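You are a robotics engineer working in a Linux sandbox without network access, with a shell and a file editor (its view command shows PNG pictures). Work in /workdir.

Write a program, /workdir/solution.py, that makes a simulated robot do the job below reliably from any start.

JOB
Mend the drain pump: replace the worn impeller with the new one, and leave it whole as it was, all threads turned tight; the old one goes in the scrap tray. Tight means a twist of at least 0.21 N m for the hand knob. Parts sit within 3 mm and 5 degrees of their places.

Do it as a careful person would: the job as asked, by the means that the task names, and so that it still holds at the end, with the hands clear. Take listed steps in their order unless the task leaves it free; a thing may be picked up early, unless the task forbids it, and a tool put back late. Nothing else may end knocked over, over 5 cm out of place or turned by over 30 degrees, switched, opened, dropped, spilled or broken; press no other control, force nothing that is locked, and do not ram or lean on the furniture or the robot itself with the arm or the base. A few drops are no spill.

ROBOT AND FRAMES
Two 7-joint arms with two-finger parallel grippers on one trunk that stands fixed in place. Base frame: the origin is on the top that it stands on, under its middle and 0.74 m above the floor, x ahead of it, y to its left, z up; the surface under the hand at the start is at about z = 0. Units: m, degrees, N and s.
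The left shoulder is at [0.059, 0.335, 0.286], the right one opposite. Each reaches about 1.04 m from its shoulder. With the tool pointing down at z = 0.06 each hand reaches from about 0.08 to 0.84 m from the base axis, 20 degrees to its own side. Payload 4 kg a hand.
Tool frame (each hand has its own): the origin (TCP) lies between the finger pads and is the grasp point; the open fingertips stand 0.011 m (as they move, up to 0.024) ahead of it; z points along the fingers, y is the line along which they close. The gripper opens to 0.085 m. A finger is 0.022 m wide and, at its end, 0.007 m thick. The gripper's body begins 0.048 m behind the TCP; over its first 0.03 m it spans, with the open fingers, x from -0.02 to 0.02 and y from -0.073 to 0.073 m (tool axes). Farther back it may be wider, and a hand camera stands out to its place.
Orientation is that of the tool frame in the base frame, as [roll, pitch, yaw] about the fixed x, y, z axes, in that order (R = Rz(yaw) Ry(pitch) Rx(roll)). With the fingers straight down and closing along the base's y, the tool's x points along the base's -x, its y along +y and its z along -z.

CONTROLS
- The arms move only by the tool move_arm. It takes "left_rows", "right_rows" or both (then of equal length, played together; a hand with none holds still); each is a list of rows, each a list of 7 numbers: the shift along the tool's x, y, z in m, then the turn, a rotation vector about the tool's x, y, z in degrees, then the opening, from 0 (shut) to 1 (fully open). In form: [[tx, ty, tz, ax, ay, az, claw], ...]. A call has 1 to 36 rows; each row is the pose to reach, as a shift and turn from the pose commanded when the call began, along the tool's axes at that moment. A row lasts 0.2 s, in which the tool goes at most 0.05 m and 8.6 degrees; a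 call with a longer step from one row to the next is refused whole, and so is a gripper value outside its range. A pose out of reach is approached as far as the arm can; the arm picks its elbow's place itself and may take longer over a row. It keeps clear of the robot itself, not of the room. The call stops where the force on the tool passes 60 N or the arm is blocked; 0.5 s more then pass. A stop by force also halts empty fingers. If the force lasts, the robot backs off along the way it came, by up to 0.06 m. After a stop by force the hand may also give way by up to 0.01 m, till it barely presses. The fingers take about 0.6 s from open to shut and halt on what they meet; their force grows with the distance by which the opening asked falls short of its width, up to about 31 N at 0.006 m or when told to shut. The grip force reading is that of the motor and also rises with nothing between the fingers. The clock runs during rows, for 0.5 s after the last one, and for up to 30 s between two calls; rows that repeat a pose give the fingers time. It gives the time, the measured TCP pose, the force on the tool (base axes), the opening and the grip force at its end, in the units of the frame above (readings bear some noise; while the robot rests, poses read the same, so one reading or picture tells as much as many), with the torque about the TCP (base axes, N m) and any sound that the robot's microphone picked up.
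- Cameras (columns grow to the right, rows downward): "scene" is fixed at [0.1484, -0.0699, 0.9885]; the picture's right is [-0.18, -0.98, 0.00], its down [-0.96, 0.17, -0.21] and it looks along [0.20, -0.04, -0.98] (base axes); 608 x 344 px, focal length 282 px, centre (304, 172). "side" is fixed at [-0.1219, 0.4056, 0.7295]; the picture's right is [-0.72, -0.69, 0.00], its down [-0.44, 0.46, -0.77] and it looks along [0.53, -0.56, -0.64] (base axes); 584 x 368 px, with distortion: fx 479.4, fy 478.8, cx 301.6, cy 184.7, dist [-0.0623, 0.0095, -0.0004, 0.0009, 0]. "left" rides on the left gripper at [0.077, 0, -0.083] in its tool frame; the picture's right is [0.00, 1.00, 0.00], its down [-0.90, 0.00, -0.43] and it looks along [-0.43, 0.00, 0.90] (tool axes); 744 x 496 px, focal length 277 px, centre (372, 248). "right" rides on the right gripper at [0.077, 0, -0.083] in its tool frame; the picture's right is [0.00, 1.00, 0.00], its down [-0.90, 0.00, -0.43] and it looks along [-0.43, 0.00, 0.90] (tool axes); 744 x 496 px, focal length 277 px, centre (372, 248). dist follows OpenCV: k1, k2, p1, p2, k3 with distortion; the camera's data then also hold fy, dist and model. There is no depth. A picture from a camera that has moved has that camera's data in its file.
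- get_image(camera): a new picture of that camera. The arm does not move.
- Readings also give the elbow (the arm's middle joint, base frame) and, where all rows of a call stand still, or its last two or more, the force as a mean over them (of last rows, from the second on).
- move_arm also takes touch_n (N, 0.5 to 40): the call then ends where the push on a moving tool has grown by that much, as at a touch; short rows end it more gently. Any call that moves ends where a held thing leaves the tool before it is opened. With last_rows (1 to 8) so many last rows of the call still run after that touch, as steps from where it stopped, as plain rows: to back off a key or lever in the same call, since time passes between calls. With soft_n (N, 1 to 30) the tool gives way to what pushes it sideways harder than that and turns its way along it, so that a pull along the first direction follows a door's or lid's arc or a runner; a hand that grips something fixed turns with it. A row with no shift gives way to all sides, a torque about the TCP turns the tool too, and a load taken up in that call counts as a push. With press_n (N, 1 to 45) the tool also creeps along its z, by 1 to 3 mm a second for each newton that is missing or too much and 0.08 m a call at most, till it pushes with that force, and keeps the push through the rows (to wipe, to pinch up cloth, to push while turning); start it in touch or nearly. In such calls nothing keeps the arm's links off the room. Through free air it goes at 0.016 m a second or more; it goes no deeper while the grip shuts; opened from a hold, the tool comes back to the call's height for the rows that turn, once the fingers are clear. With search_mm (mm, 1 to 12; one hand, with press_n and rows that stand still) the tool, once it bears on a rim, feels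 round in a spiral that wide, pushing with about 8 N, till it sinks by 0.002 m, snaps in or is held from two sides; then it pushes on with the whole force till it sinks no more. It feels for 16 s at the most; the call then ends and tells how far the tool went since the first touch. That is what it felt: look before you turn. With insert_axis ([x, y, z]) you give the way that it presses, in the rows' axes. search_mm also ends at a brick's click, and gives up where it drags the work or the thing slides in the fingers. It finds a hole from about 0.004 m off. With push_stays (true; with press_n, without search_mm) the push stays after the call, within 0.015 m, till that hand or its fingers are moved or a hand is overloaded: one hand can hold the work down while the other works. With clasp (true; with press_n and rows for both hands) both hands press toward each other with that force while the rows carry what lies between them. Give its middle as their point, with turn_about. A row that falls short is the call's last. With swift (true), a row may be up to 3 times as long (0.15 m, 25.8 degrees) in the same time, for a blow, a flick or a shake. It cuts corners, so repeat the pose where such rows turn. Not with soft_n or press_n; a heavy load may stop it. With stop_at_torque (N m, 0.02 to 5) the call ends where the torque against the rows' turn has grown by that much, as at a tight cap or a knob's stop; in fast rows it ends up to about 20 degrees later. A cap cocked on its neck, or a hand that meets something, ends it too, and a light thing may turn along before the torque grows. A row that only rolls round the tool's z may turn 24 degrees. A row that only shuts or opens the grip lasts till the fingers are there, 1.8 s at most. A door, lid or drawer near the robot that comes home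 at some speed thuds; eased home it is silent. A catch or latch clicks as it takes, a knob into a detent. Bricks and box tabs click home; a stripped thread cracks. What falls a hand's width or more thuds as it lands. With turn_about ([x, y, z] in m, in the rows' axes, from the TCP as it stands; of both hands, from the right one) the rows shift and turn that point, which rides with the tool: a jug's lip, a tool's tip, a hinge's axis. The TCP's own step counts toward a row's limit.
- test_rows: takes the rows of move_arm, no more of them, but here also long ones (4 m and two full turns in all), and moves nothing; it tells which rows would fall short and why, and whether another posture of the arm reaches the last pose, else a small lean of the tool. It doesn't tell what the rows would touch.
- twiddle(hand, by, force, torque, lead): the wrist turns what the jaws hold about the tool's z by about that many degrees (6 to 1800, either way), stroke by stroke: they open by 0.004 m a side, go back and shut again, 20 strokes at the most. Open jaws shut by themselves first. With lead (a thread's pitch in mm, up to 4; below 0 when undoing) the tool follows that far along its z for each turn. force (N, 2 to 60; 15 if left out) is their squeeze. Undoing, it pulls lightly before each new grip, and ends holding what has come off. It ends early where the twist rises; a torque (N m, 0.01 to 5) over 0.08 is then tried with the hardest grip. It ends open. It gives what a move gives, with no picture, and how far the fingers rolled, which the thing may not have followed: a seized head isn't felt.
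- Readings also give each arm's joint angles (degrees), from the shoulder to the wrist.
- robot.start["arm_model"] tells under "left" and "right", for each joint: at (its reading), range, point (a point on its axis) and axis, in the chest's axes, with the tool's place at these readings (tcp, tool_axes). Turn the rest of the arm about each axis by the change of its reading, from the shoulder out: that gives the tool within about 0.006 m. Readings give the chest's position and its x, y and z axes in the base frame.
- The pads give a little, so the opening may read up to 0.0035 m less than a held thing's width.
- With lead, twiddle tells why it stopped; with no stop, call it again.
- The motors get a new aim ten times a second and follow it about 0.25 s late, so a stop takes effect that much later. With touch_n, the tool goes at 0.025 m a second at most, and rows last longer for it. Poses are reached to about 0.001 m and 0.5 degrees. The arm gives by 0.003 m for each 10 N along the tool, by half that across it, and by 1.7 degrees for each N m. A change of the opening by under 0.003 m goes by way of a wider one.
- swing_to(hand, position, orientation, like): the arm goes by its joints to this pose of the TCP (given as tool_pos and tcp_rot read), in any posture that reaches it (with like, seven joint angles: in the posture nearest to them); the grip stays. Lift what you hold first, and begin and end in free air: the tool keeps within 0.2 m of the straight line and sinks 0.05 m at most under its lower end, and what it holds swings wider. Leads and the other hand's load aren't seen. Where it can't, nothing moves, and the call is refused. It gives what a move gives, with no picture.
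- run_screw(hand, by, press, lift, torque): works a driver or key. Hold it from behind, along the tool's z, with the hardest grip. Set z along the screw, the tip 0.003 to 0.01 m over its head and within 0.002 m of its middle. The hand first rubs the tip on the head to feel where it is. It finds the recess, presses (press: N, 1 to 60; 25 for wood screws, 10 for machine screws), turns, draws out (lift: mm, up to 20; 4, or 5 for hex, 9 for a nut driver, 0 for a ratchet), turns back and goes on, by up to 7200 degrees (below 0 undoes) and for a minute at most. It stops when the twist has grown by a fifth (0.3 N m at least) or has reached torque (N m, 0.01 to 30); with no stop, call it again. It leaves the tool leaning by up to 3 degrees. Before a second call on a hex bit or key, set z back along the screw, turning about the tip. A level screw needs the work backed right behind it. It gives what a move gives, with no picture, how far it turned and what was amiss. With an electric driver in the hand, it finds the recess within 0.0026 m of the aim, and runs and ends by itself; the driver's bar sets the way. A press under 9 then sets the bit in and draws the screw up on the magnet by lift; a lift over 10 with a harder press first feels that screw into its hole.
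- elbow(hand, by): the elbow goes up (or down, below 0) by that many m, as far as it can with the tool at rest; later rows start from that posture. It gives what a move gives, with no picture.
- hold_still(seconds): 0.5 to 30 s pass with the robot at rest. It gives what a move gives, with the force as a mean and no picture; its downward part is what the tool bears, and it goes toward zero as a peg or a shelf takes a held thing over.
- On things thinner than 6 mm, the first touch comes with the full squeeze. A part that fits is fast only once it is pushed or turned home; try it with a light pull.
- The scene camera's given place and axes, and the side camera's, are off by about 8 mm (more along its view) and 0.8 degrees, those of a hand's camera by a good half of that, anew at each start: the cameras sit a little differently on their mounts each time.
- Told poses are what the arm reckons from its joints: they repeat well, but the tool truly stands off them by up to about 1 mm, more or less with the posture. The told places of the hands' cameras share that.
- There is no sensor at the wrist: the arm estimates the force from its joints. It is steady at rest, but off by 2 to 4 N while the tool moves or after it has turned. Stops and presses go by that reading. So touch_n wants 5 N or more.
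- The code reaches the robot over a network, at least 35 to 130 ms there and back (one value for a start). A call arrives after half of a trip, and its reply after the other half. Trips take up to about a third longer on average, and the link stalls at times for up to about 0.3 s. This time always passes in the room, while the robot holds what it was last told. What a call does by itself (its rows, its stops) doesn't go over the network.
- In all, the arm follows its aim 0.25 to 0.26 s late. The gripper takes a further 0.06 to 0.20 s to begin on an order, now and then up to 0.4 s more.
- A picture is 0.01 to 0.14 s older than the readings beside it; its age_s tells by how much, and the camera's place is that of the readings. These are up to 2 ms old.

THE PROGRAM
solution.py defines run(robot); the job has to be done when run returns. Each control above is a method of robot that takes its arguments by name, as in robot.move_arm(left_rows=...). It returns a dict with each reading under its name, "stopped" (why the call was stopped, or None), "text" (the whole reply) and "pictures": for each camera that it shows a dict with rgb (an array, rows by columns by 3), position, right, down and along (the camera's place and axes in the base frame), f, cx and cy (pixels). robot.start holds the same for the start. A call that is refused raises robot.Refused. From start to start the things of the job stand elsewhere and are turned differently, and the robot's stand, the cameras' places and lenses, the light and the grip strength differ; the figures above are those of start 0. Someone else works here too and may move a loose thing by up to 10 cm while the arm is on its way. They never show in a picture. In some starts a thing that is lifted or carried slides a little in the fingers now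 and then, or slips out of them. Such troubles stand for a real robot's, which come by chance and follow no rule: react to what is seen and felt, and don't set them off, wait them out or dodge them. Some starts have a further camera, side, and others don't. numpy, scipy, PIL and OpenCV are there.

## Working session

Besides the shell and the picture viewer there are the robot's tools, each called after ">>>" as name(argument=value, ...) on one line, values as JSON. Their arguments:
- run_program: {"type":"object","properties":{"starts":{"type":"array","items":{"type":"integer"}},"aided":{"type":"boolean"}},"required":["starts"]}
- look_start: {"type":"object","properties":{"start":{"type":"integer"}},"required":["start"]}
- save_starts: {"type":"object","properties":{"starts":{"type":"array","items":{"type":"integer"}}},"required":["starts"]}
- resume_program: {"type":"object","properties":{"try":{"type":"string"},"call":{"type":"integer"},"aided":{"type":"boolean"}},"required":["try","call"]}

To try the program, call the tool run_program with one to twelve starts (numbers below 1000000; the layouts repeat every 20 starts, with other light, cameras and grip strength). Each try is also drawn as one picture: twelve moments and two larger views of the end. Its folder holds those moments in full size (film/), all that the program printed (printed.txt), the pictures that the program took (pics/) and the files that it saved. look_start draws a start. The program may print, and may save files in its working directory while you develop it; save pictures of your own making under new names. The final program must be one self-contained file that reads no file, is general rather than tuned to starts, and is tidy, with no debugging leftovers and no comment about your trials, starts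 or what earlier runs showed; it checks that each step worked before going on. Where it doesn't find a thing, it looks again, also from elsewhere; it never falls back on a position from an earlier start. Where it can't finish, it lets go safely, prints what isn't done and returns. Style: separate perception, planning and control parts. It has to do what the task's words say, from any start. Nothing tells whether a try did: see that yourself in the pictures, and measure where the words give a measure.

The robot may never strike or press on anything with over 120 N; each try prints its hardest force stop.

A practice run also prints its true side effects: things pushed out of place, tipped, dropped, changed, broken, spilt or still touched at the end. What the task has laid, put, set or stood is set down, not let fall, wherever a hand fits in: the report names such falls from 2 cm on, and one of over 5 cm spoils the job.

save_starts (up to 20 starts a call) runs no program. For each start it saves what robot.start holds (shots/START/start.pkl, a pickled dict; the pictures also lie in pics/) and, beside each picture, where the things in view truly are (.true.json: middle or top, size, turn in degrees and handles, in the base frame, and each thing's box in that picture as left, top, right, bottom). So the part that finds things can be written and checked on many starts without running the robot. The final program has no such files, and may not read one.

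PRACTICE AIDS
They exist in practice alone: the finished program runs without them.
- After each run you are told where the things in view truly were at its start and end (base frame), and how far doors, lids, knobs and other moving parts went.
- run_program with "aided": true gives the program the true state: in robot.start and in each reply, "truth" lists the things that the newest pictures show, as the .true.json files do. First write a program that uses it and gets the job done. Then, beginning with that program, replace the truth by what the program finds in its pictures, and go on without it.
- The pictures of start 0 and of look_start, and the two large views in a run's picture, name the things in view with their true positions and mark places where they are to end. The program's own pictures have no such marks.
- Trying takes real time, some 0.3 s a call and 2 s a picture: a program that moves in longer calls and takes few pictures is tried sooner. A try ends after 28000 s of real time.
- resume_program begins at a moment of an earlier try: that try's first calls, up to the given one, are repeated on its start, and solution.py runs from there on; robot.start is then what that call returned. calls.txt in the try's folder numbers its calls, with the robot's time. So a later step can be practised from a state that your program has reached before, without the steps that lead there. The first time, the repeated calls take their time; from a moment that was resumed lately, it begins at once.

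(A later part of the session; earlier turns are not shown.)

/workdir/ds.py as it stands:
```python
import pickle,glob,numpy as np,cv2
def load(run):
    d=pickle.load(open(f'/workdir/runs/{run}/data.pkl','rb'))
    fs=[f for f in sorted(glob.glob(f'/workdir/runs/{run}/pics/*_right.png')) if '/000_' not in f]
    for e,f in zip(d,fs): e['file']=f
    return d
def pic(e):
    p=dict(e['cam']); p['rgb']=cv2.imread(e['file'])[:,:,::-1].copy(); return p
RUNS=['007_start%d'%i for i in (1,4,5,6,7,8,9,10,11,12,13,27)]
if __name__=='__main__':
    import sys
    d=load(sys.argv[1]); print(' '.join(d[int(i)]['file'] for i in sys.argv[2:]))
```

>>> run_program(starts=[0,1,2,3,4,5,8,10,13,15,17,19], aided=true)

```text
start 0: the program ran to its end; ended at 142 s after 727 calls; force stops 0; side effects: none; picture: runs/008_start0/film.png
truly, at the start (base frame, m): new impeller middle [0.231, 0.039, 0.014], turned -157.0 degrees; pump housing middle [0.311, 0.0, 0.094], turned -90.0 degrees; clamp plate middle [0.325, 0.0, 0.108], turned -90.0 degrees; hand knob middle [0.325, 0.046, 0.116], turned -90.0 degrees; hand knob middle [0.325, -0.046, 0.116], turned -90.0 degrees; bomba scrap top [0.383, -0.173, 0.004], turned 22.0 degrees; leaflet middle [0.588, -0.029, 0.133], turned -89.0 degrees; scrap tray middle [0.383, -0.173, 0.012], turned 22.0 degrees
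truly, at the end (base frame, m): new impeller middle [0.231, 0.039, 0.014], turned -157.0 degrees; pump housing middle [0.311, 0.0, 0.094], turned -90.0 degrees; clamp plate middle [0.325, 0.0, 0.108], turned -90.0 degrees; hand knob middle [0.325, 0.046, 0.116], turned -90.0 degrees; hand knob middle [0.325, -0.046, 0.116], turned -127.0 degrees; bomba scrap top [0.383, -0.173, 0.004], turned 22.0 degrees; scrap tray middle [0.383, -0.173, 0.012], turned 22.0 degrees; leaflet middle [0.588, -0.029, 0.133], turned -89.0 degrees

start 1: the program ran to its end; ended at 116 s after 99 calls; force stops 0; side effects: none; picture: runs/008_start1/film.png
truly, at the start (base frame, m): new impeller middle [0.157, -0.036, 0.014], turned 21.0 degrees; pump housing middle [0.311, 0.1, 0.094], turned -90.0 degrees; clamp plate middle [0.325, 0.1, 0.108], turned -90.0 degrees; hand knob middle [0.325, 0.146, 0.116], turned -90.0 degrees; hand knob middle [0.325, 0.054, 0.116], turned -90.0 degrees; bomba scrap top [0.395, -0.19, 0.004], turned -90.0 degrees; leaflet middle [0.516, 0.133, 0.133], turned -77.0 degrees; scrap tray middle [0.395, -0.19, 0.012], turned -90.0 degrees
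truly, at the end (base frame, m): new impeller middle [0.157, -0.036, 0.014], turned 21.0 degrees; pump housing middle [0.311, 0.1, 0.094], turned -90.0 degrees; clamp plate middle [0.325, 0.1, 0.108], turned -90.0 degrees; hand knob middle [0.325, 0.146, 0.116], turned -148.0 degrees; hand knob middle [0.325, 0.054, 0.116], turned -90.0 degrees; bomba scrap top [0.395, -0.19, 0.004], turned -90.0 degrees; scrap tray middle [0.395, -0.19, 0.012], turned -90.0 degrees; leaflet middle [0.516, 0.133, 0.133], turned -77.0 degrees

start 2: the program ran to its end; ended at 120 s after 99 calls; force stops 0; side effects: none; picture: runs/008_start2/film.png
truly, at the start (base frame, m): new impeller middle [0.19, 0.168, 0.014], turned 56.0 degrees; pump housing middle [0.261, 0.05, 0.094], turned -90.0 degrees; clamp plate middle [0.275, 0.05, 0.108], turned -90.0 degrees; hand knob middle [0.275, 0.096, 0.116], turned -90.0 degrees; hand knob middle [0.275, 0.004, 0.116], turned -90.0 degrees; bomba scrap top [0.327, -0.159, 0.004], turned -91.0 degrees; leaflet middle [0.517, -0.029, 0.133], turned -94.0 degrees; scrap tray middle [0.327, -0.159, 0.012], turned -91.0 degrees
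truly, at the end (base frame, m): new impeller middle [0.19, 0.168, 0.014], turned 56.0 degrees; pump housing middle [0.261, 0.05, 0.094], turned -90.0 degrees; clamp plate middle [0.275, 0.05, 0.108], turned -90.0 degrees; hand knob middle [0.275, 0.096, 0.116], turned -90.0 degrees; hand knob middle [0.275, 0.004, 0.116], turned -146.0 degrees; bomba scrap top [0.327, -0.159, 0.004], turned -91.0 degrees; leaflet middle [0.517, -0.029, 0.133], turned -94.0 degrees; scrap tray middle [0.327, -0.159, 0.012], turned -91.0 degrees

start 3: the program ran to its end; ended at 111 s after 99 calls; force stops 0; side effects: none; picture: runs/008_start3/film.png
truly, at the start (base frame, m): new impeller middle [0.229, -0.178, 0.014], turned 99.0 degrees; pump housing middle [0.311, 0.0, 0.094], turned -90.0 degrees; clamp plate middle [0.325, 0.0, 0.108], turned -90.0 degrees; hand knob middle [0.325, 0.046, 0.116], turned -90.0 degrees; hand knob middle [0.325, -0.046, 0.116], turned -90.0 degrees; worn impeller middle [0.325, 0.0, 0.078], turned -90.0 degrees; bomba scrap top [0.395, -0.29, 0.004], turned -90.0 degrees; leaflet middle [0.54, 0.045, 0.133], turned -82.0 degrees; scrap tray middle [0.395, -0.29, 0.012], turned -90.0 degrees
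truly, at the end (base frame, m): new impeller middle [0.229, -0.178, 0.014], turned 99.0 degrees; pump housing middle [0.311, 0.0, 0.094], turned -90.0 degrees; clamp plate middle [0.325, 0.0, 0.108], turned -90.0 degrees; hand knob middle [0.325, 0.046, 0.116], turned -129.0 degrees; hand knob middle [0.325, -0.046, 0.116], turned -90.0 degrees; bomba scrap top [0.395, -0.29, 0.004], turned -90.0 degrees; scrap tray middle [0.395, -0.29, 0.012], turned -90.0 degrees; leaflet middle [0.54, 0.045, 0.133], turned -82.0 degrees

start 4: the program ran to its end; ended at 122 s after 99 calls; force stops 0; side effects: none; picture: runs/008_start4/film.png
truly, at the start (base frame, m): new impeller middle [0.42, 0.09, 0.014], turned 167.0 degrees; pump housing middle [0.311, 0.05, 0.094], turned -90.0 degrees; clamp plate middle [0.325, 0.05, 0.108], turned -90.0 degrees; hand knob middle [0.325, 0.096, 0.116], turned -90.0 degrees; hand knob middle [0.325, 0.004, 0.116], turned -90.0 degrees; bomba scrap top [0.389, -0.093, 0.004], turned 151.0 degrees; scrap tray middle [0.389, -0.093, 0.012], turned 151.0 degrees; leaflet middle [0.602, 0.091, 0.133], turned -92.0 degrees
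truly, at the end (base frame, m): new impeller middle [0.42, 0.09, 0.014], turned 167.0 degrees; pump housing middle [0.311, 0.05, 0.094], turned -90.0 degrees; clamp plate middle [0.325, 0.05, 0.108], turned -90.0 degrees; hand knob middle [0.325, 0.096, 0.116], turned -90.0 degrees; hand knob middle [0.325, 0.004, 0.116], turned -141.0 degrees; worn impeller middle [0.325, 0.05, 0.078], turned -90.0 degrees; bomba scrap top [0.389, -0.093, 0.004], turned 151.0 degrees; leaflet middle [0.602, 0.091, 0.133], turned -92.0 degrees; scrap tray middle [0.389, -0.093, 0.012], turned 151.0 degrees

start 5: the program ran to its end; ended at 132 s after 99 calls; force stops 0; side effects: none; picture: runs/008_start5/film.png
truly, at the start (base frame, m): new impeller middle [0.207, 0.273, 0.014], turned -177.0 degrees; pump housing middle [0.211, 0.15, 0.094], turned -90.0 degrees; clamp plate middle [0.225, 0.15, 0.108], turned -90.0 degrees; hand knob middle [0.225, 0.196, 0.116], turned -90.0 degrees; hand knob middle [0.225, 0.104, 0.116], turned -90.0 degrees; bomba scrap top [0.295, -0.14, 0.004], turned -90.0 degrees; leaflet middle [0.472, 0.176, 0.133], turned -101.0 degrees; scrap tray middle [0.295, -0.14, 0.012], turned -90.0 degrees
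truly, at the end (base frame, m): new impeller middle [0.207, 0.273, 0.014], turned -177.0 degrees; pump housing middle [0.211, 0.15, 0.094], turned -90.0 degrees; clamp plate middle [0.225, 0.15, 0.108], turned -90.0 degrees; hand knob middle [0.225, 0.196, 0.116], turned -143.0 degrees; hand knob middle [0.225, 0.104, 0.116], turned -90.0 degrees; worn impeller middle [0.225, 0.15, 0.078], turned -90.0 degrees; bomba scrap top [0.295, -0.14, 0.004], turned -90.0 degrees; leaflet middle [0.472, 0.176, 0.133], turned -101.0 degrees

start 8: the program ran to its end; ended at 114 s after 99 calls; force stops 0; side effects: none; picture: runs/008_start8/film.png
truly, at the start (base frame, m): new impeller middle [0.412, -0.019, 0.014], turned 37.0 degrees; pump housing middle [0.311, 0.15, 0.094], turned -90.0 degrees; clamp plate middle [0.325, 0.15, 0.108], turned -90.0 degrees; hand knob middle [0.325, 0.196, 0.116], turned -90.0 degrees; hand knob middle [0.325, 0.104, 0.116], turned -90.0 degrees; worn impeller middle [0.325, 0.15, 0.078], turned -90.0 degrees; bomba scrap top [0.395, -0.14, 0.004], turned -90.0 degrees; leaflet middle [0.499, 0.248, 0.133], turned -89.0 degrees; scrap tray middle [0.395, -0.14, 0.012], turned -90.0 degrees
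truly, at the end (base frame, m): new impeller middle [0.412, -0.019, 0.014], turned 37.0 degrees; pump housing middle [0.311, 0.15, 0.094], turned -90.0 degrees; clamp plate middle [0.325, 0.15, 0.108], turned -90.0 degrees; hand knob middle [0.325, 0.196, 0.116], turned -90.0 degrees; hand knob middle [0.325, 0.104, 0.116], turned -145.0 degrees; worn impeller middle [0.325, 0.15, 0.078], turned -90.0 degrees; bomba scrap top [0.395, -0.14, 0.004], turned -90.0 degrees; scrap tray middle [0.395, -0.14, 0.012], turned -90.0 degrees; leaflet middle [0.499, 0.248, 0.133], turned -89.0 degrees

start 10: the program ran to its end; ended at 117 s after 99 calls; force stops 0; side effects: none; picture: runs/008_start10/film.png
truly, at the start (base frame, m): new impeller middle [0.225, 0.03, 0.014], turned -44.0 degrees; pump housing middle [0.211, 0.15, 0.094], turned -90.0 degrees; clamp plate middle [0.225, 0.15, 0.108], turned -90.0 degrees; hand knob middle [0.225, 0.196, 0.116], turned -90.0 degrees; hand knob middle [0.225, 0.104, 0.116], turned -90.0 degrees; bomba scrap top [0.295, -0.14, 0.004], turned -90.0 degrees; scrap tray middle [0.295, -0.14, 0.012], turned -90.0 degrees; leaflet middle [0.443, 0.208, 0.133], turned -80.0 degrees
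truly, at the end (base frame, m): new impeller middle [0.225, 0.03, 0.014], turned -44.0 degrees; pump housing middle [0.211, 0.15, 0.094], turned -90.0 degrees; clamp plate middle [0.225, 0.15, 0.108], turned -90.0 degrees; hand knob middle [0.225, 0.196, 0.116], turned -90.0 degrees; hand knob middle [0.225, 0.104, 0.116], turned -145.0 degrees; worn impeller middle [0.225, 0.15, 0.078], turned -90.0 degrees; bomba scrap top [0.295, -0.14, 0.004], turned -90.0 degrees; scrap tray middle [0.295, -0.14, 0.012], turned -90.0 degrees; leaflet middle [0.443, 0.208, 0.133], turned -80.0 degrees

start 13: the program ran to its end; ended at 111 s after 99 calls; force stops 0; side effects: none; picture: runs/008_start13/film.png
truly, at the start (base frame, m): new impeller middle [0.271, -0.124, 0.014], turned 113.0 degrees; pump housing middle [0.311, 0.05, 0.094], turned -90.0 degrees; clamp plate middle [0.325, 0.05, 0.108], turned -90.0 degrees; hand knob middle [0.325, 0.096, 0.116], turned -90.0 degrees; hand knob middle [0.325, 0.004, 0.116], turned -90.0 degrees; worn impeller middle [0.325, 0.05, 0.078], turned -90.0 degrees; bomba scrap top [0.375, -0.162, 0.004], turned 3.0 degrees; scrap tray middle [0.375, -0.162, 0.012], turned 3.0 degrees; leaflet middle [0.573, 0.104, 0.133], turned -87.0 degrees
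truly, at the end (base frame, m): new impeller middle [0.271, -0.124, 0.014], turned 113.0 degrees; pump housing middle [0.311, 0.05, 0.094], turned -90.0 degrees; clamp plate middle [0.325, 0.05, 0.108], turned -90.0 degrees; hand knob middle [0.325, 0.096, 0.116], turned -128.0 degrees; hand knob middle [0.325, 0.004, 0.116], turned -90.0 degrees; bomba scrap top [0.375, -0.162, 0.004], turned 3.0 degrees; scrap tray middle [0.375, -0.162, 0.012], turned 3.0 degrees; leaflet middle [0.573, 0.104, 0.133], turned -87.0 degrees

start 15: the program ran to its end; ended at 119 s after 99 calls; force stops 0; side effects: none; picture: runs/008_start15/film.png
truly, at the start (base frame, m): new impeller middle [0.318, 0.018, 0.014], turned 116.0 degrees; pump housing middle [0.311, 0.2, 0.094], turned -90.0 degrees; clamp plate middle [0.325, 0.2, 0.108], turned -90.0 degrees; hand knob middle [0.325, 0.246, 0.116], turned -90.0 degrees; hand knob middle [0.325, 0.154, 0.116], turned -90.0 degrees; bomba scrap top [0.189, -0.036, 0.004], turned 168.0 degrees; leaflet middle [0.592, 0.211, 0.133], turned -93.0 degrees; scrap tray middle [0.189, -0.036, 0.012], turned 168.0 degrees
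truly, at the end (base frame, m): new impeller middle [0.318, 0.018, 0.014], turned 116.0 degrees; pump housing middle [0.311, 0.2, 0.094], turned -90.0 degrees; clamp plate middle [0.325, 0.2, 0.108], turned -90.0 degrees; hand knob middle [0.325, 0.246, 0.116], turned -141.0 degrees; hand knob middle [0.325, 0.154, 0.116], turned -90.0 degrees; bomba scrap top [0.189, -0.036, 0.004], turned 168.0 degrees; scrap tray middle [0.189, -0.036, 0.012], turned 168.0 degrees; leaflet middle [0.592, 0.211, 0.133], turned -93.0 degrees

start 17: the program ran to its end; ended at 114 s after 99 calls; force stops 0; side effects: none; picture: runs/008_start17/film.png
truly, at the start (base frame, m): new impeller middle [0.399, 0.13, 0.014], turned 95.0 degrees; pump housing middle [0.311, 0.0, 0.094], turned -90.0 degrees; clamp plate middle [0.325, 0.0, 0.108], turned -90.0 degrees; hand knob middle [0.325, 0.046, 0.116], turned -90.0 degrees; hand knob middle [0.325, -0.046, 0.116], turned -90.0 degrees; bomba scrap top [0.371, -0.149, 0.004], turned 68.0 degrees; leaflet middle [0.592, -0.098, 0.133], turned -89.0 degrees; scrap tray middle [0.371, -0.149, 0.012], turned 68.0 degrees
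truly, at the end (base frame, m): new impeller middle [0.399, 0.13, 0.014], turned 95.0 degrees; pump housing middle [0.311, 0.0, 0.094], turned -90.0 degrees; clamp plate middle [0.325, 0.0, 0.108], turned -90.0 degrees; hand knob middle [0.325, 0.046, 0.116], turned -139.0 degrees; hand knob middle [0.325, -0.046, 0.116], turned -90.0 degrees; bomba scrap top [0.371, -0.149, 0.004], turned 68.0 degrees; leaflet middle [0.592, -0.098, 0.133], turned -89.0 degrees; scrap tray middle [0.371, -0.149, 0.012], turned 68.0 degrees

start 19: the program ran to its end; ended at 123 s after 99 calls; force stops 0; side effects: none; picture: runs/008_start19/film.png
truly, at the start (base frame, m): new impeller middle [0.367, -0.116, 0.014], turned -120.0 degrees; pump housing middle [0.261, 0.2, 0.094], turned -90.0 degrees; clamp plate middle [0.275, 0.2, 0.108], turned -90.0 degrees; hand knob middle [0.275, 0.246, 0.116], turned -90.0 degrees; hand knob middle [0.275, 0.154, 0.116], turned -90.0 degrees; bomba scrap top [0.342, 0.04, 0.004], turned 138.0 degrees; scrap tray middle [0.342, 0.04, 0.012], turned 138.0 degrees; leaflet middle [0.555, 0.198, 0.133], turned -94.0 degrees
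truly, at the end (base frame, m): new impeller middle [0.367, -0.116, 0.014], turned -120.0 degrees; pump housing middle [0.261, 0.2, 0.094], turned -90.0 degrees; clamp plate middle [0.275, 0.2, 0.108], turned -90.0 degrees; hand knob middle [0.275, 0.246, 0.116], turned -134.0 degrees; hand knob middle [0.275, 0.154, 0.116], turned -90.0 degrees; worn impeller middle [0.275, 0.2, 0.078], turned -90.0 degrees; bomba scrap top [0.342, 0.04, 0.004], turned 138.0 degrees; scrap tray middle [0.342, 0.04, 0.012], turned 138.0 degrees; leaflet middle [0.555, 0.198, 0.133], turned -94.0 degrees
```

```bash
cd /workdir && for s in 0 1 2 13 15; do echo == $s; grep -v "^test\|^calib\|^overv\|^park\|^tray\|^new\|^loose\|^forced\|^twiddled" runs/008_start$s/log.txt | sed "s/'name': 'hand knob', //g; s/'size': \[[^]]*\], //g; s/'centre': \[[^]]*\], //g" | cut -c1-520; done; head -9 runs/008_start0/log.txt;  grep ^test runs/008_start5/log.txt | cut -c1-330 | head -12;  grep ^test runs/008_start3/log.txt | cut -c1-330 | head -3
```

```text
== 0
lag 2 [(-0.2, 0.43), (-0.3, 0.49), (-0.3, 0.27), (-0.3, 0.28), (-0.1, 0.13), (-0.2, 0.15), (-0.1, 0.12), (-0.3, 0.15), (-0.3, 0.18)]
lag 9 [(-0.3, 0.35), (-0.1, 0.34), (0.0, 0.29), (-0.3, 0.21), (-0.4, 0.13), (-0.2, 0.22), (-0.3, 0.2), (-0.3, 0.11), (-0.1, 0.13), (0.0, 0.22)]
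[{'yaw': -90.0, 'tilt': 0, 'foot_top_z': [0.104, 0.129]}, {'yaw': 126.0, 'tilt': 0, 'foot_top_z': [0.105, 0.13]}]
twiddle t 106.4 [0.3256, -0.0452, 0.1424] e [ 0.6  0.8 -0.6] [-180.0, 0.0, -82.8] F [-4.0, 2.7, 1.8] M [-0.37, -0.74, 0.08] op 0.0452 0.0 q [  57   23   13  112   -7   46 -122] ['fingers rolled: 211.0', 'strokes: 3', 'stopped: the twist at the wrist rose to the torque asked for']
[{'yaw': -90.0, 'tilt': 0, 'foot_top_z': [0.104, 0.129]}, {'yaw': -107.0, 'tilt': 0, 'foot_top_z': [0.104, 0.129]}]
lag -1 [(0.8, 0.24), (0.5, 0.24), (0.5, 0.2), (0.7, 0.12), (0.5, 0.45), (0.7, 0.26), (0.5, 0.35), (0.7, 0.55)]
lag -4 [(1.0, 0.51), (1.1, 0.65), (0.4, 0.44), (1.3, 0.82), (1.1, 0.63), (0.9, 0.59), (0.8, 0.31), (0.5, 0.14)]
[{'yaw': -90.0, 'tilt': 0, 'foot_top_z': [0.104, 0.129]}, {'yaw': -127.0, 'tilt': 0, 'foot_top_z': [0.104, 0.129]}]
== 1
lag 2 [(-0.2, -0.17), (-0.1, -0.17), (-0.1, -0.3), (0.1, -0.1), (-0.3, -0.06), (-0.3, -0.04), (-0.1, -0.17), (0.0, -0.1), (-0.3, -0.26)]
lag 9 [(0.0, -0.16), (-0.1, -0.15), (-0.2, -0.27), (-0.2, -0.12), (-0.3, -0.07), (-0.2, -0.12), (-0.2, -0.12), (0.1, -0.17), (-0.1, -0.2), (0.0, -0.17)]
[{'yaw': 126.0, 'tilt': 0, 'foot_top_z': [0.105, 0.13]}, {'yaw': -90.0, 'tilt': 0, 'foot_top_z': [0.104, 0.129]}]
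twiddle t 85.6 [0.3246, 0.1457, 0.1427] e [-0.4 -0.3 -0.3] [179.9, 0.2, 28.1] F [-1.8, 2.9, -0.8] M [-0.16, -0.52, -0.01] op 0.0449 0.1 q [ 64  40   6  79  -5  61 -29] ['fingers rolled: 233.0', 'strokes: 4', 'stopped: the twist at the wrist rose to the torque asked for']
[{'yaw': -117.0, 'tilt': 0, 'foot_top_z': [0.104, 0.129]}, {'yaw': -90.0, 'tilt': 0, 'foot_top_z': [0.104, 0.129]}]
lag -1 [(0.8, -0.03), (0.7, 0.07), (0.8, 0.29), (0.8, -0.04), (0.8, 0.26), (1.0, 0.14), (1.1, 0.29), (0.9, 0.12)]
lag -4 [(0.9, 0.15), (1.3, 0.37), (1.3, 0.5), (1.7, 0.45), (1.7, 0.64), (1.7, 0.68), (1.8, 0.66), (1.6, 0.66)]
[{'yaw': -148.0, 'tilt': 0, 'foot_top_z': [0.104, 0.129]}, {'yaw': -90.0, 'tilt': 0, 'foot_top_z': [0.104, 0.129]}]
== 2
lag 2 [(-0.1, -0.26), (-0.2, -0.3), (0.0, -0.25), (-0.3, -0.3), (-0.3, -0.26), (-0.2, -0.26), (0.0, -0.18), (-0.1, -0.1), (0.0, -0.26)]
lag 9 [(-0.1, -0.14), (0.1, -0.19), (0.1, -0.27), (-0.2, -0.2), (0.0, -0.2), (-0.2, -0.1), (-0.1, -0.23), (0.0, -0.15), (-0.2, -0.15), (-0.1, -0.16)]
[{'yaw': -90.0, 'tilt': 0, 'foot_top_z': [0.104, 0.129]}, {'yaw': 126.0, 'tilt': 0, 'foot_top_z': [0.105, 0.13]}]
twiddle t 86.5 [0.2755, 0.0032, 0.143] e [ 0.5 -0.8  0. ] [-180.0, -0.1, 14.1] F [-0.4, -2.4, -0.1] M [0.13, 0.0, -0.25] op 0.0449 0.0 q [ 64  24   9 110  -5  46 -38] ['fingers rolled: 255.0', 'strokes: 4', 'stopped: the twist at the wrist rose to the torque asked for']
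[{'yaw': -90.0, 'tilt': 0, 'foot_top_z': [0.104, 0.129]}, {'yaw': -131.0, 'tilt': 0, 'foot_top_z': [0.104, 0.129]}]
lag -1 [(0.4, 0.08), (0.7, 0.31), (0.9, 0.44), (1.0, 0.33), (1.1, 0.52), (1.1, 0.55), (1.0, 0.33), (1.2, 0.52)]
lag -4 [(1.1, 0.59), (1.6, 0.55), (1.7, 0.51), (1.3, 0.54), (1.1, 0.56), (1.0, 0.4), (1.1, 0.26), (0.9, 0.23)]
[{'yaw': -90.0, 'tilt': 0, 'foot_top_z': [0.104, 0.129]}, {'yaw': -146.0, 'tilt': 0, 'foot_top_z': [0.104, 0.129]}]
== 13
lag 2 [(-0.1, -0.4), (-0.2, -0.3), (-0.1, -0.32), (-0.1, -0.33), (-0.1, -0.33), (-0.1, -0.29), (-0.2, -0.29), (-0.2, -0.27), (0.0, -0.24)]
lag 9 [(0.1, -0.25), (-0.2, -0.36), (-0.1, -0.1), (-0.3, -0.18), (-0.2, -0.29), (0.1, -0.24), (-0.1, -0.09), (0.1, -0.15), (-0.2, -0.17), (-0.1, -0.18)]
[{'yaw': 126.0, 'tilt': 0, 'foot_top_z': [0.105, 0.13]}, {'yaw': -90.0, 'tilt': 0, 'foot_top_z': [0.104, 0.129]}]
twiddle t 75.5 [0.3249, 0.0961, 0.1423] e [-0.1  0.1 -0.7] [180.0, 0.1, -91.2] F [5.9, -4.2, 1.0] M [0.5, 1.09, -0.11] op 0.0448 0.0 q [  81   39   39   90  -27   60 -126] ['fingers rolled: 201.0', 'strokes: 3', 'stopped: the twist at the wrist rose to the torque asked for']
[{'yaw': -115.0, 'tilt': 0, 'foot_top_z': [0.104, 0.129]}, {'yaw': -90.0, 'tilt': 0, 'foot_top_z': [0.104, 0.129]}]
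lag -1 [(0.6, 0.46), (0.4, 0.16), (0.5, 0.25), (0.5, 0.08), (0.4, 0.39), (0.3, 0.16), (0.7, 0.02), (0.6, 0.22)]
lag -4 [(0.7, 0.09), (1.1, 0.51), (0.7, 0.52), (0.6, 0.46), (0.7, 0.46), (0.4, 0.22), (0.5, 0.4), (1.1, 0.64)]
[{'yaw': -128.0, 'tilt': 0, 'foot_top_z': [0.104, 0.129]}, {'yaw': -90.0, 'tilt': 0, 'foot_top_z': [0.104, 0.129]}]
== 15
lag 2 [(-0.2, 0.03), (-0.1, 0.03), (-0.1, 0.02), (-0.1, -0.07), (0.1, -0.21), (-0.2, -0.25), (-0.1, -0.09), (-0.1, -0.09), (-0.1, -0.04)]
lag 9 [(-0.3, -0.03), (-0.2, 0.01), (-0.2, -0.04), (0.2, -0.06), (-0.1, -0.16), (-0.1, 0.01), (-0.2, -0.05), (-0.1, -0.12), (-0.2, -0.13), (-0.2, 0.05)]
[{'yaw': 126.0, 'tilt': 0, 'foot_top_z': [0.105, 0.13]}, {'yaw': -90.0, 'tilt': 0, 'foot_top_z': [0.104, 0.129]}]
twiddle t 87.8 [0.3248, 0.2463, 0.143] e [-0.2  0.3  0. ] [179.9, 0.2, 36.6] F [-0.3, -0.6, -1.5] M [0.0, 0.38, -0.22] op 0.045 0.1 q [ 72  53  16  54 -14  75 -21] ['fingers rolled: 223.0', 'strokes: 4', 'stopped: the twist at the wrist rose to the torque asked for']
[{'yaw': -108.0, 'tilt': 0, 'foot_top_z': [0.104, 0.129]}, {'yaw': -90.0, 'tilt': 0, 'foot_top_z': [0.104, 0.129]}]
lag -1 [(0.8, -0.11), (0.6, 0.17), (0.7, 0.25), (0.6, -0.04), (0.8, 0.2), (0.7, 0.19), (0.7, 0.16), (0.7, 0.2)]
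lag -4 [(1.0, 0.25), (0.8, 0.36), (1.0, 0.36), (1.2, 0.3), (1.2, 0.62), (1.5, 0.63), (1.4, 0.61), (1.5, 0.56)]
[{'yaw': -141.0, 'tilt': 0, 'foot_top_z': [0.104, 0.129]}, {'yaw': -90.0, 'tilt': 0, 'foot_top_z': [0.104, 0.129]}]
overview (array([0.3002, 0.1698, 0.33  ]), [180.0, -0.1, -179.9]) [0.3002 0.1698 0.33  ] [180.0, -0.1, -179.9]
overview (array([ 0.2995, -0.1505,  0.3295]), [179.9, 0.1, 180.0]) [ 0.2995 -0.1505  0.3295] [179.9, 0.1, 180.0]
park t 8.5 [0.3598, 0.4697, 0.3806] e [-0.2 -0.3  0.6] [179.9, 0.0, -154.9] F [0.8, 1.7, -1.7] M [-0.37, 0.1, -0.04] op 0.0853 0.0 q [ 75  -6  94  92   6  87 174] []
calib (array([ 3.243e-01, -2.000e-04,  1.701e-01]), [179.9, 0.0, 180.0]) [ 3.243e-01 -2.000e-04  1.701e-01] [179.9, 0.0, 180.0]
calib (array([3.598e-01, 1.000e-04, 1.696e-01]), [179.7, -25.1, -179.8]) [3.598e-01 1.000e-04 1.696e-01] [179.7, -25.1, -179.8]
calib (array([3.250e-01, 1.000e-04, 1.801e-01]), [-180.0, -0.1, 89.9]) [3.250e-01 1.000e-04 1.801e-01] [-180.0, -0.1, 89.9]
calib (array([0.325 , 0.    , 0.1696]), [-179.8, -0.2, 0.1]) [0.325  0.     0.1696] [-179.8, -0.2, 0.1]
calib (array([ 3.248e-01, -3.000e-04,  1.807e-01]), [-179.8, 0.1, -89.9]) [ 3.248e-01 -3.000e-04  1.807e-01] [-179.8, 0.1, -89.9]
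calib (array([3.254e-01, 1.000e-04, 2.704e-01]), [-179.9, -0.1, 90.0]) [3.254e-01 1.000e-04 2.704e-01] [-179.9, -0.1, 90.0]
test -270 0 {'stopped': None, 'text': 'right hand would fall short: row 1, 2 (row 1: the arm would meet the other arm; short by 0.017 m and 21.0 degrees; another posture of the arm reaches the last pose)', 'right hand would fall short': 'row 1, 2 (row 1: the arm would meet the other arm; short by 0.017 m and 21.0 degrees; anothe
test -270 -15 {'stopped': None, 'text': 'right hand would fall short: row 1, 2 (row 1: joint 6, 7 at its end (1 is at the shoulder); short by 0.006 m and 6.0 degrees; another posture of the arm reaches the last pose)', 'right hand would fall short': 'row 1, 2 (row 1: joint 6, 7 at its end (1 is at the shoulder); short by 0.006 m
test -270 15 {'stopped': None, 'text': 'every row is in reach', 'every row is in reach': '', 'pictures': {}}
test -225 0 {'stopped': None, 'text': 'right hand would fall short: row 1, 2 (row 1: the arm would meet the other arm; short by 0.016 m and 14.0 degrees; another posture of the arm reaches the last pose)', 'right hand would fall short': 'row 1, 2 (row 1: the arm would meet the other arm; short by 0.016 m and 14.0 degrees; anothe
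test -225 -15 {'stopped': None, 'text': 'right hand would fall short: row 1, 2 (row 1: the arm would meet the other arm; short by 0.074 m and 70.0 degrees; no clear posture reaches the last pose from here; it does with the tool turned by [0.0, 15.0, -3.0] degrees about the base axes)', 'right hand would fall short': 'row 1, 2 (r
test -225 15 {'stopped': None, 'text': 'every row is in reach', 'every row is in reach': '', 'pictures': {}}
test -180 0 {'stopped': None, 'text': 'right hand would fall short: row 1, 2 (row 1: the arm would meet the other arm; short by 0.016 m and 10.0 degrees; another posture of the arm reaches the last pose)', 'right hand would fall short': 'row 1, 2 (row 1: the arm would meet the other arm; short by 0.016 m and 10.0 degrees; anothe
test -180 -15 {'stopped': None, 'text': 'right hand would fall short: row 1, 2 (row 1: the arm would meet the other arm; short by 0.052 m and 33.0 degrees; no clear posture reaches the last pose from here; it does with the tool turned by [14.0, 0.0, 4.0] degrees about the base axes)', 'right hand would fall short': 'row 1, 2 (ro
test -180 15 {'stopped': None, 'text': 'every row is in reach', 'every row is in reach': '', 'pictures': {}}
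test -135 0 {'stopped': None, 'text': 'right hand would fall short: row 1, 2 (row 1: the arm would meet the other arm; short by 0.016 m and 5.0 degrees; another posture of the arm reaches the last pose)', 'right hand would fall short': 'row 1, 2 (row 1: the arm would meet the other arm; short by 0.016 m and 5.0 degrees; another 
test -135 -15 {'stopped': None, 'text': 'right hand would fall short: row 1 (row 1: the arm would meet the other arm; short by 0.012 m and 4.0 degrees; another posture of the arm reaches the last pose)', 'right hand would fall short': 'row 1 (row 1: the arm would meet the other arm; short by 0.012 m and 4.0 degrees; another post
test -135 15 {'stopped': None, 'text': 'every row is in reach', 'every row is in reach': '', 'pictures': {}}
test -270 0 {'stopped': None, 'text': 'every row is in reach', 'every row is in reach': '', 'pictures': {}}
test -270 -15 {'stopped': None, 'text': 'every row is in reach', 'every row is in reach': '', 'pictures': {}}
test -270 15 {'stopped': None, 'text': 'right hand would fall short: row 2 (row 2: joint 4, 7 at its end (1 is at the shoulder); short by 0.09 m and 0.0 degrees; no clear posture reaches the last pose from here; it does with the tool turned by [-15.0, 0.0, 0.0] degrees about the base axes)', 'right hand would fall short': 'row 2
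```

```bash
cd /workdir && for s in 4 7 8 10 13 27; do echo == $s; grep "^lag\|T tight\|T caught\|T in knob" runs/007_start$s/log.txt | cut -c1-200; python3 -c "
from ds import *
d=load('007_start$s'); print([(t['name'],t['centre'],t['yaw'],t['tilt'],t['foot_top_z']) for t in d[-1]['truth'] if 'knob' in t['name'] or 'plate' in t['name']])"; done
```

```text
== 4
  T in knob 417.6 hand knob rel [ -0.1   0.2 -27.4] yaw 54.0 tilt 0 op 0.03
  T caught 424.6 hand knob rel [ -0.3   0.1 -26.7] yaw 126.0 tilt 0 op 0.03
lag [0.0, -0.1, -0.1, 0.1, -0.2, 0.1, 0.0, 0.1, -0.1, -0.3, -0.1, 0.2, 0.0, -0.2, 0.2, 0.0, 0.1, -0.2, 0.2, 0.0, 0.1, -0.1, -0.1, 0.0, -0.2] over 128
  T tight 537.7 hand knob rel [  0.1   0.4 -64. ] yaw -74.0 tilt 0 op 0.0388
  T in knob 560.8 hand knob rel [  0.1   0.4 -28.1] yaw -126.0 tilt 0 op 0.03
  T caught 567.7 hand knob rel [ -0.1   0.4 -27.5] yaw -54.0 tilt 0 op 0.03
lag [0.8, 0.7, 0.6, 0.6, 0.9, 0.6, 1.1, 1.0, 0.9, 1.4, 1.2, 0.8, 0.6, 1.2, 1.4, 0.9, 0.8, 0.5, 1.5, 1.3, 0.9, 0.3, 1.2, 1.2, 1.3] over 128
  T tight 682.4 hand knob rel [ -0.4   0.  -63.2] yaw -126.0 tilt 0 op 0.0392
[('clamp plate', [0.325, 0.05, 0.108], -90.0, 0, [0.1, 0.116]), ('hand knob', [0.325, 0.096, 0.116], -74.0, 0, [0.104, 0.129]), ('hand knob', [0.325, 0.004, 0.117], -126.0, 0, [0.104, 0.129])]
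== 7
  T in knob 398.0 hand knob rel [  0.2  -0.5 -28.2] yaw 53.0 tilt 0 op 0.03
  T caught 404.9 hand knob rel [  0.7  -1.2 -27.3] yaw 125.0 tilt 0 op 0.03
lag [0.2, 0.1, 0.1, 0.0, 0.0, 0.1, 0.2, 0.3, 0.2, 0.0, 0.0, 0.2, 0.3, 0.1, 0.1, 0.3, 0.1, 0.1, 0.2, 0.0, 0.0, 0.2, 0.1, 0.2, 0.2] over 128
  T tight 513.2 hand knob rel [ -0.4   0.4 -64.1] yaw -75.0 tilt 0 op 0.0388
  T in knob 534.7 hand knob rel [  0.2  -0.4 -27.5] yaw 54.0 tilt 0 op 0.03
  T caught 541.6 hand knob rel [  0.5  -0.9 -26.6] yaw 126.0 tilt 0 op 0.03
lag [0.9, 0.8, 0.6, 0.9, 0.8, 0.8, 0.9, 1.1, 0.9, 1.6, 1.4, 1.1, 0.7, 1.3, 1.0, 0.9, 0.9, 0.5, 1.6, 0.9, 1.0, 0.5, 1.3, 1.3, 1.0] over 128
  T tight 651.3 hand knob rel [  0.4   0.1 -63.4] yaw 53.0 tilt 0 op 0.0392
[('clamp plate', [0.325, 0.1, 0.108], -91.0, 0, [0.1, 0.116]), ('hand knob', [0.325, 0.146, 0.116], -75.0, 0, [0.104, 0.129]), ('hand knob', [0.325, 0.054, 0.117], 53.0, 0, [0.104, 0.129])]
== 8
  T in knob 396.3 hand knob rel [  0.6   0.5 -27. ] yaw 54.0 tilt 0 op 0.0299
  T caught 403.2 hand knob rel [  0.3   0.5 -26.2] yaw 126.0 tilt 0 op 0.0299
lag [-0.2, -0.5, -0.4, -0.4, -0.1, -0.2, -0.4, -0.3, -0.3, -0.1, -0.1, -0.4, -0.3, -0.4, -0.3, -0.1, 0.2, 0.2, 0.1, 0.0, 0.1, -0.1, -0.2, -0.1, 0.2] over 128
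  T tight 511.4 hand knob rel [ -0.3  -0.1 -64.7] yaw -74.0 tilt 0 op 0.0388
  T in knob 532.0 hand knob rel [  0.6   0.2 -27.9] yaw 54.0 tilt 0 op 0.0299
  T caught 538.9 hand knob rel [  0.6   0.3 -27.2] yaw 126.0 tilt 0 op 0.0299
lag [0.5, 0.5, 0.3, 0.6, 0.6, 0.7, 0.9, 0.7, 1.0, 1.0, 0.7, 1.0, 0.5, 1.2, 1.5, 1.2, 0.5, 0.5, 2.1, 1.2, 0.6, 0.1, 1.2, 1.3, 0.9] over 128
  T tight 648.6 hand knob rel [ -0.4   0.4 -63.2] yaw 53.0 tilt 0 op 0.0393
[('clamp plate', [0.325, 0.15, 0.108], -91.0, 0, [0.1, 0.116]), ('hand knob', [0.325, 0.196, 0.116], -74.0, 0, [0.104, 0.129]), ('hand knob', [0.325, 0.104, 0.117], 53.0, 0, [0.104, 0.129])]
== 10
  T in knob 394.3 hand knob rel [  0.   -0.2 -27.1] yaw 54.0 tilt 0 op 0.0299
  T caught 401.2 hand knob rel [  0.2   0.  -26.2] yaw 127.0 tilt 0 op 0.0299
lag [-0.1, -0.1, 0.0, 0.0, 0.0, 0.0, 0.0, 0.0, 0.1, 0.1, 0.0, 0.0, -0.2, -0.2, -0.2, 0.0, 0.0, 0.1, 0.1, 0.2, 0.0, 0.0, -0.1, 0.1, 0.1] over 128
  T tight 509.1 hand knob rel [ -0.2   0.2 -64.2] yaw -74.0 tilt 0 op 0.0388
  T in knob 531.1 hand knob rel [ -0.5   0.1 -27.6] yaw 55.0 tilt 0 op 0.0299
  T caught 538.0 hand knob rel [  0.2  -0.4 -26.7] yaw 126.0 tilt 0 op 0.0299
lag [0.7, 0.7, 0.9, 0.6, 0.6, 1.0, 0.8, 0.9, 1.0, 1.2, 1.2, 0.9, 0.2, 1.3, 1.2, 1.3, 0.5, 0.5, 1.5, 1.3, 1.0, 0.4, 1.4, 1.3, 1.1] over 128
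  T tight 650.5 hand knob rel [ -0.1   0.  -63. ] yaw 54.0 tilt 0 op 0.0393
[('clamp plate', [0.224, 0.15, 0.108], -90.0, 0, [0.1, 0.116]), ('hand knob', [0.225, 0.196, 0.116], -74.0, 0, [0.104, 0.129]), ('hand knob', [0.225, 0.104, 0.117], 54.0, 0, [0.104, 0.129])]
== 13
  T in knob 402.0 hand knob rel [ -0.1  -0.2 -27.2] yaw 54.0 tilt 0 op 0.0301
  T caught 408.9 hand knob rel [  0.   -0.7 -26.5] yaw 126.0 tilt 0 op 0.0301
lag [0.2, 0.0, 0.0, -0.2, -0.1, 0.2, 0.0, 0.1, 0.1, 0.0, 0.2, 0.1, 0.1, 0.1, 0.2, -0.1, -0.1, 0.2, -0.2, 0.0, 0.1, 0.3, 0.2, -0.2, -0.1] over 128
  T tight 515.8 hand knob rel [ -0.4   0.  -64.3] yaw -76.0 tilt 0 op 0.0387
  T in knob 553.7 hand knob rel [ -0.4   0.3 -26.7] yaw 55.0 tilt 0 op 0.0301
  T caught 560.5 hand knob rel [  0.1  -0.5 -26.6] yaw 126.0 tilt 0 op 0.0301
lag [0.1, 0.1, 0.0, 0.0, 0.0, 0.1, 0.0, 0.1, 0.3, 0.0, 0.1, 0.3, 0.1, 0.4, 0.2, 0.3, 0.2, 0.3, 0.2, 0.5, 0.2, 0.3, 0.2, 0.3, 0.4] over 128
  T tight 670.4 hand knob rel [ -2.3   6.6 -54.9] yaw 144.0 tilt 0 op 0.0387
[('clamp plate', [0.326, 0.051, 0.109], -90.0, 2, [0.099, 0.119]), ('hand knob', [0.325, 0.096, 0.116], -76.0, 0, [0.104, 0.129]), ('hand knob', [0.325, 0.004, 0.12], 144.0, 0, [0.107, 0.132])]
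== 27
  T in knob 418.8 hand knob rel [ -0.6  -0.3 -28.1] yaw 54.0 tilt 0 op 0.03
  T caught 426.2 hand knob rel [ -0.1  -0.8 -27.1] yaw 126.0 tilt 0 op 0.03
lag [0.0, 0.1, 0.0, 0.0, 0.1, 0.1, 0.2, 0.3, 0.2, 0.2, 0.0, 0.1, -0.1, 0.3, 0.1, 0.0, 0.0, 0.3, 0.2, 0.1, 0.1, 0.2, -0.1, 0.2, 0.1] over 128
  T tight 544.4 hand knob rel [  0.1   0.6 -64.5] yaw -74.0 tilt 0 op 0.0388
  T in knob 566.6 hand knob rel [ -0.7  -0.6 -27.5] yaw 54.0 tilt 0 op 0.03
  T caught 573.7 hand knob rel [  0.3  -1.1 -26.6] yaw 126.0 tilt 0 op 0.03
lag [0.8, 0.8, 0.8, 0.9, 0.9, 0.9, 1.0, 0.9, 1.2, 1.5, 1.0, 0.8, 0.5, 0.9, 1.3, 1.0, 0.7, 0.7, 1.4, 1.5, 0.8, 0.2, 1.0, 1.3, 0.9] over 128
  T tight 686.5 hand knob rel [  0.    0.2 -62.9] yaw 53.0 tilt 0 op 0.0392
[('clamp plate', [0.324, 0.1, 0.108], -90.0, 0, [0.1, 0.116]), ('hand knob', [0.325, 0.146, 0.116], -74.0, 0, [0.104, 0.129]), ('hand knob', [0.325, 0.054, 0.117], 53.0, 0, [0.104, 0.129])]
```

```bash
cd /workdir && for s in 2 3 5 1; do echo == $s; grep ^test runs/008_start$s/log.txt | python3 -c "
import sys,re
for l in sys.stdin:
    w=l.split(); m=re.search(r\"short: (.*?) \(row \d: (.*?)(\(1 is.*?\))?; short by (.*?) degrees\",l)
    print(w[1],w[2],(m.group(1),m.group(2)[-14:],m.group(4)) if m else 'ok',end=' | ' if w[2]!='15' else '\n')
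"; done; python3 - <<'E'
import pickle,numpy as np
o=pickle.load(open('/workdir/runs/008_start0/reach.pkl','rb'))
for yaw in (0,-90,-180,-265):
    print(yaw); D={(round(x,2),round(y,2)):t for x,y,w,t in o if w==yaw}
    for x in np.arange(0.08,0.5,0.04):
        print('%.2f'%x,' '.join((lambda t:' ' if t is None else '.' if 'every' in t else 'O' if 'other arm' in t else 'M' if 'meet' in t else t.split('joint ')[1][0] if 'joint' in t else '?')(D.get((round(x,2),round(y,2)))) for y in np.arange(-0.4,0.41,0.04)))
E
```

```text
== 2
-270 0 ok | -270 -15 ok | -270 15 ok
-225 0 ok | -225 -15 ok | -225 15 ok
-180 0 ok | -180 -15 ok | -180 15 ok
-135 0 ok | -135 -15 ok | -135 15 ok
-90 0 ok | -90 -15 ok | -90 15 ok
-45 0 ok | -45 -15 ok | -45 15 ok
0 0 ok | 0 -15 ok | 0 15 ok
45 0 ok | 45 -15 ok | 45 15 ok
== 3
-270 0 ok | -270 -15 ok | -270 15 ('row 2', ' 7 at its end ', '0.09 m and 0.0')
-225 0 ok | -225 -15 ok | -225 15 ok
-180 0 ok | -180 -15 ('row 2', ' 4 at its end ', '0.104 m and 0.0') | -180 15 ok
-135 0 ok | -135 -15 ('row 2', ' 4 at its end ', '0.134 m and 0.0') | -135 15 ok
-90 0 ok | -90 -15 ('row 2', ' 4 at its end ', '0.096 m and 0.0') | -90 15 ok
-45 0 ok | -45 -15 ok | -45 15 ok
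0 0 ok | 0 -15 ok | 0 15 ('row 2', ' 4 at its end ', '0.103 m and 0.0')
45 0 ok | 45 -15 ok | 45 15 ('row 2', ' 7 at its end ', '0.14 m and 0.0')
== 5
-270 0 ('row 1, 2', ' the other arm', '0.017 m and 21.0') | -270 -15 ('row 1, 2', ' 7 at its end ', '0.006 m and 6.0') | -270 15 ok
-225 0 ('row 1, 2', ' the other arm', '0.016 m and 14.0') | -225 -15 ('row 1, 2', ' the other arm', '0.074 m and 70.0') | -225 15 ok
-180 0 ('row 1, 2', ' the other arm', '0.016 m and 10.0') | -180 -15 ('row 1, 2', ' the other arm', '0.052 m and 33.0') | -180 15 ok
-135 0 ('row 1, 2', ' the other arm', '0.016 m and 5.0') | -135 -15 ('row 1', ' the other arm', '0.012 m and 4.0') | -135 15 ok
-90 0 ('row 1, 2', ' the other arm', '0.016 m and 0.0') | -90 -15 ok | -90 15 ('row 1, 2', ' the other arm', '0.024 m and 3.0')
-45 0 ('row 1, 2', ' the other arm', '0.016 m and 5.0') | -45 -15 ok | -45 15 ('row 1, 2', ' the other arm', '0.077 m and 26.0')
0 0 ('row 1, 2', ' the other arm', '0.016 m and 10.0') | 0 -15 ok | 0 15 ('row 1, 2', ' the other arm', '0.082 m and 52.0')
45 0 ('row 1, 2', ' the other arm', '0.017 m and 15.0') | 45 -15 ok | 45 15 ('row 1, 2', ' the other arm', '0.036 m and 33.0')
== 1
-270 0 ok | -270 -15 ok | -270 15 ok
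-225 0 ok | -225 -15 ok | -225 15 ok
-180 0 ok | -180 -15 ok | -180 15 ok
-135 0 ok | -135 -15 ok | -135 15 ok
-90 0 ok | -90 -15 ok | -90 15 ok
-45 0 ok | -45 -15 ok | -45 15 ok
0 0 ok | 0 -15 ok | 0 15 ok
45 0 ok | 45 -15 ok | 45 15 ok
0
0.08 M M M M M 4 4 4 . . M . . . . . O O O O O
0.12 M M M M M 4 4 4 . . . . . . . . O O O O O
0.16 M M M M 4 4 4 . . . . . . . . . . O O O O
0.20 M M M 4 4 4 4 . . .       . . . . O O O O
0.24 4 4 4 4 4 . . . .           . . . . . 4 4
0.28 . . 4 . . . . .               . . . . 4 4
0.32 . . . . . . .                   . . . 4 4
0.36 . . . . . .                   . . . 4 4 4
0.40                             . . . . 4 4 4
0.44                             . . . 4 4 4 4
0.48                           . . . 4 4 4 4 4
-90
0.08 M M M M M 4 4 4 . M M M . . . O O O O O O
0.12 M M M M M 4 4 4 . . . . . . . O O O O O O
0.16 M M M M 4 4 4 . . . . . . . . . O O O O O
0.20 4 4 4 4 4 4 4 . . .       . . . . . O O 4
0.24 4 4 4 4 4 . . . .           . . . . . 4 4
0.28 . . 4 . . . . .               . . . . 4 4
0.32 . . . . . . .                   . . . 4 4
0.36 . . . . . .                   . . . 4 4 4
0.40                             . . . . 4 4 4
0.44                             . . . 4 4 4 4
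0.48                           . . . 4 4 4 4 4
-180
0.08 M M M M M 4 4 4 . . . . . . . . O O O O O
0.12 M M M M M 4 4 4 . . . . . . . . O O O O O
0.16 4 M M M 4 4 4 . . . . . . . . . . O O O O
0.20 4 4 4 4 4 4 4 . . .       . . . . . . O 4
0.24 4 4 4 4 4 . . . .           . . . . . 4 4
0.28 . . 4 . . . . .               . . . . 4 4
0.32 . . . . . . .                   . . . 4 4
0.36 . . . . . .                   . . . 4 4 4
0.40                             . . . . 4 4 4
0.44                             . . . 4 4 4 4
0.48                           . . . 4 4 4 4 4
-265
0.08 M M M M M M 4 4 . M M M . . . . O O O O O
0.12 M M M M M 4 4 4 . . . . . . . . O O O O O
0.16 4 M M M 4 4 4 . . . . . . . . . . O O O O
0.20 4 4 4 4 4 4 4 . . .       . . . . . O O 4
0.24 4 4 4 4 4 4 . . .           . . . . . 4 4
0.28 . . 4 . . . . .               . . . . 4 4
0.32 . . . . . . .                   . . . 4 4
0.36 . . . . . .                   . . . 4 4 4
0.40                             . . . . 4 4 4
0.44                             . . . 4 4 4 4
0.48                           . . . 4 4 4 4 4
```

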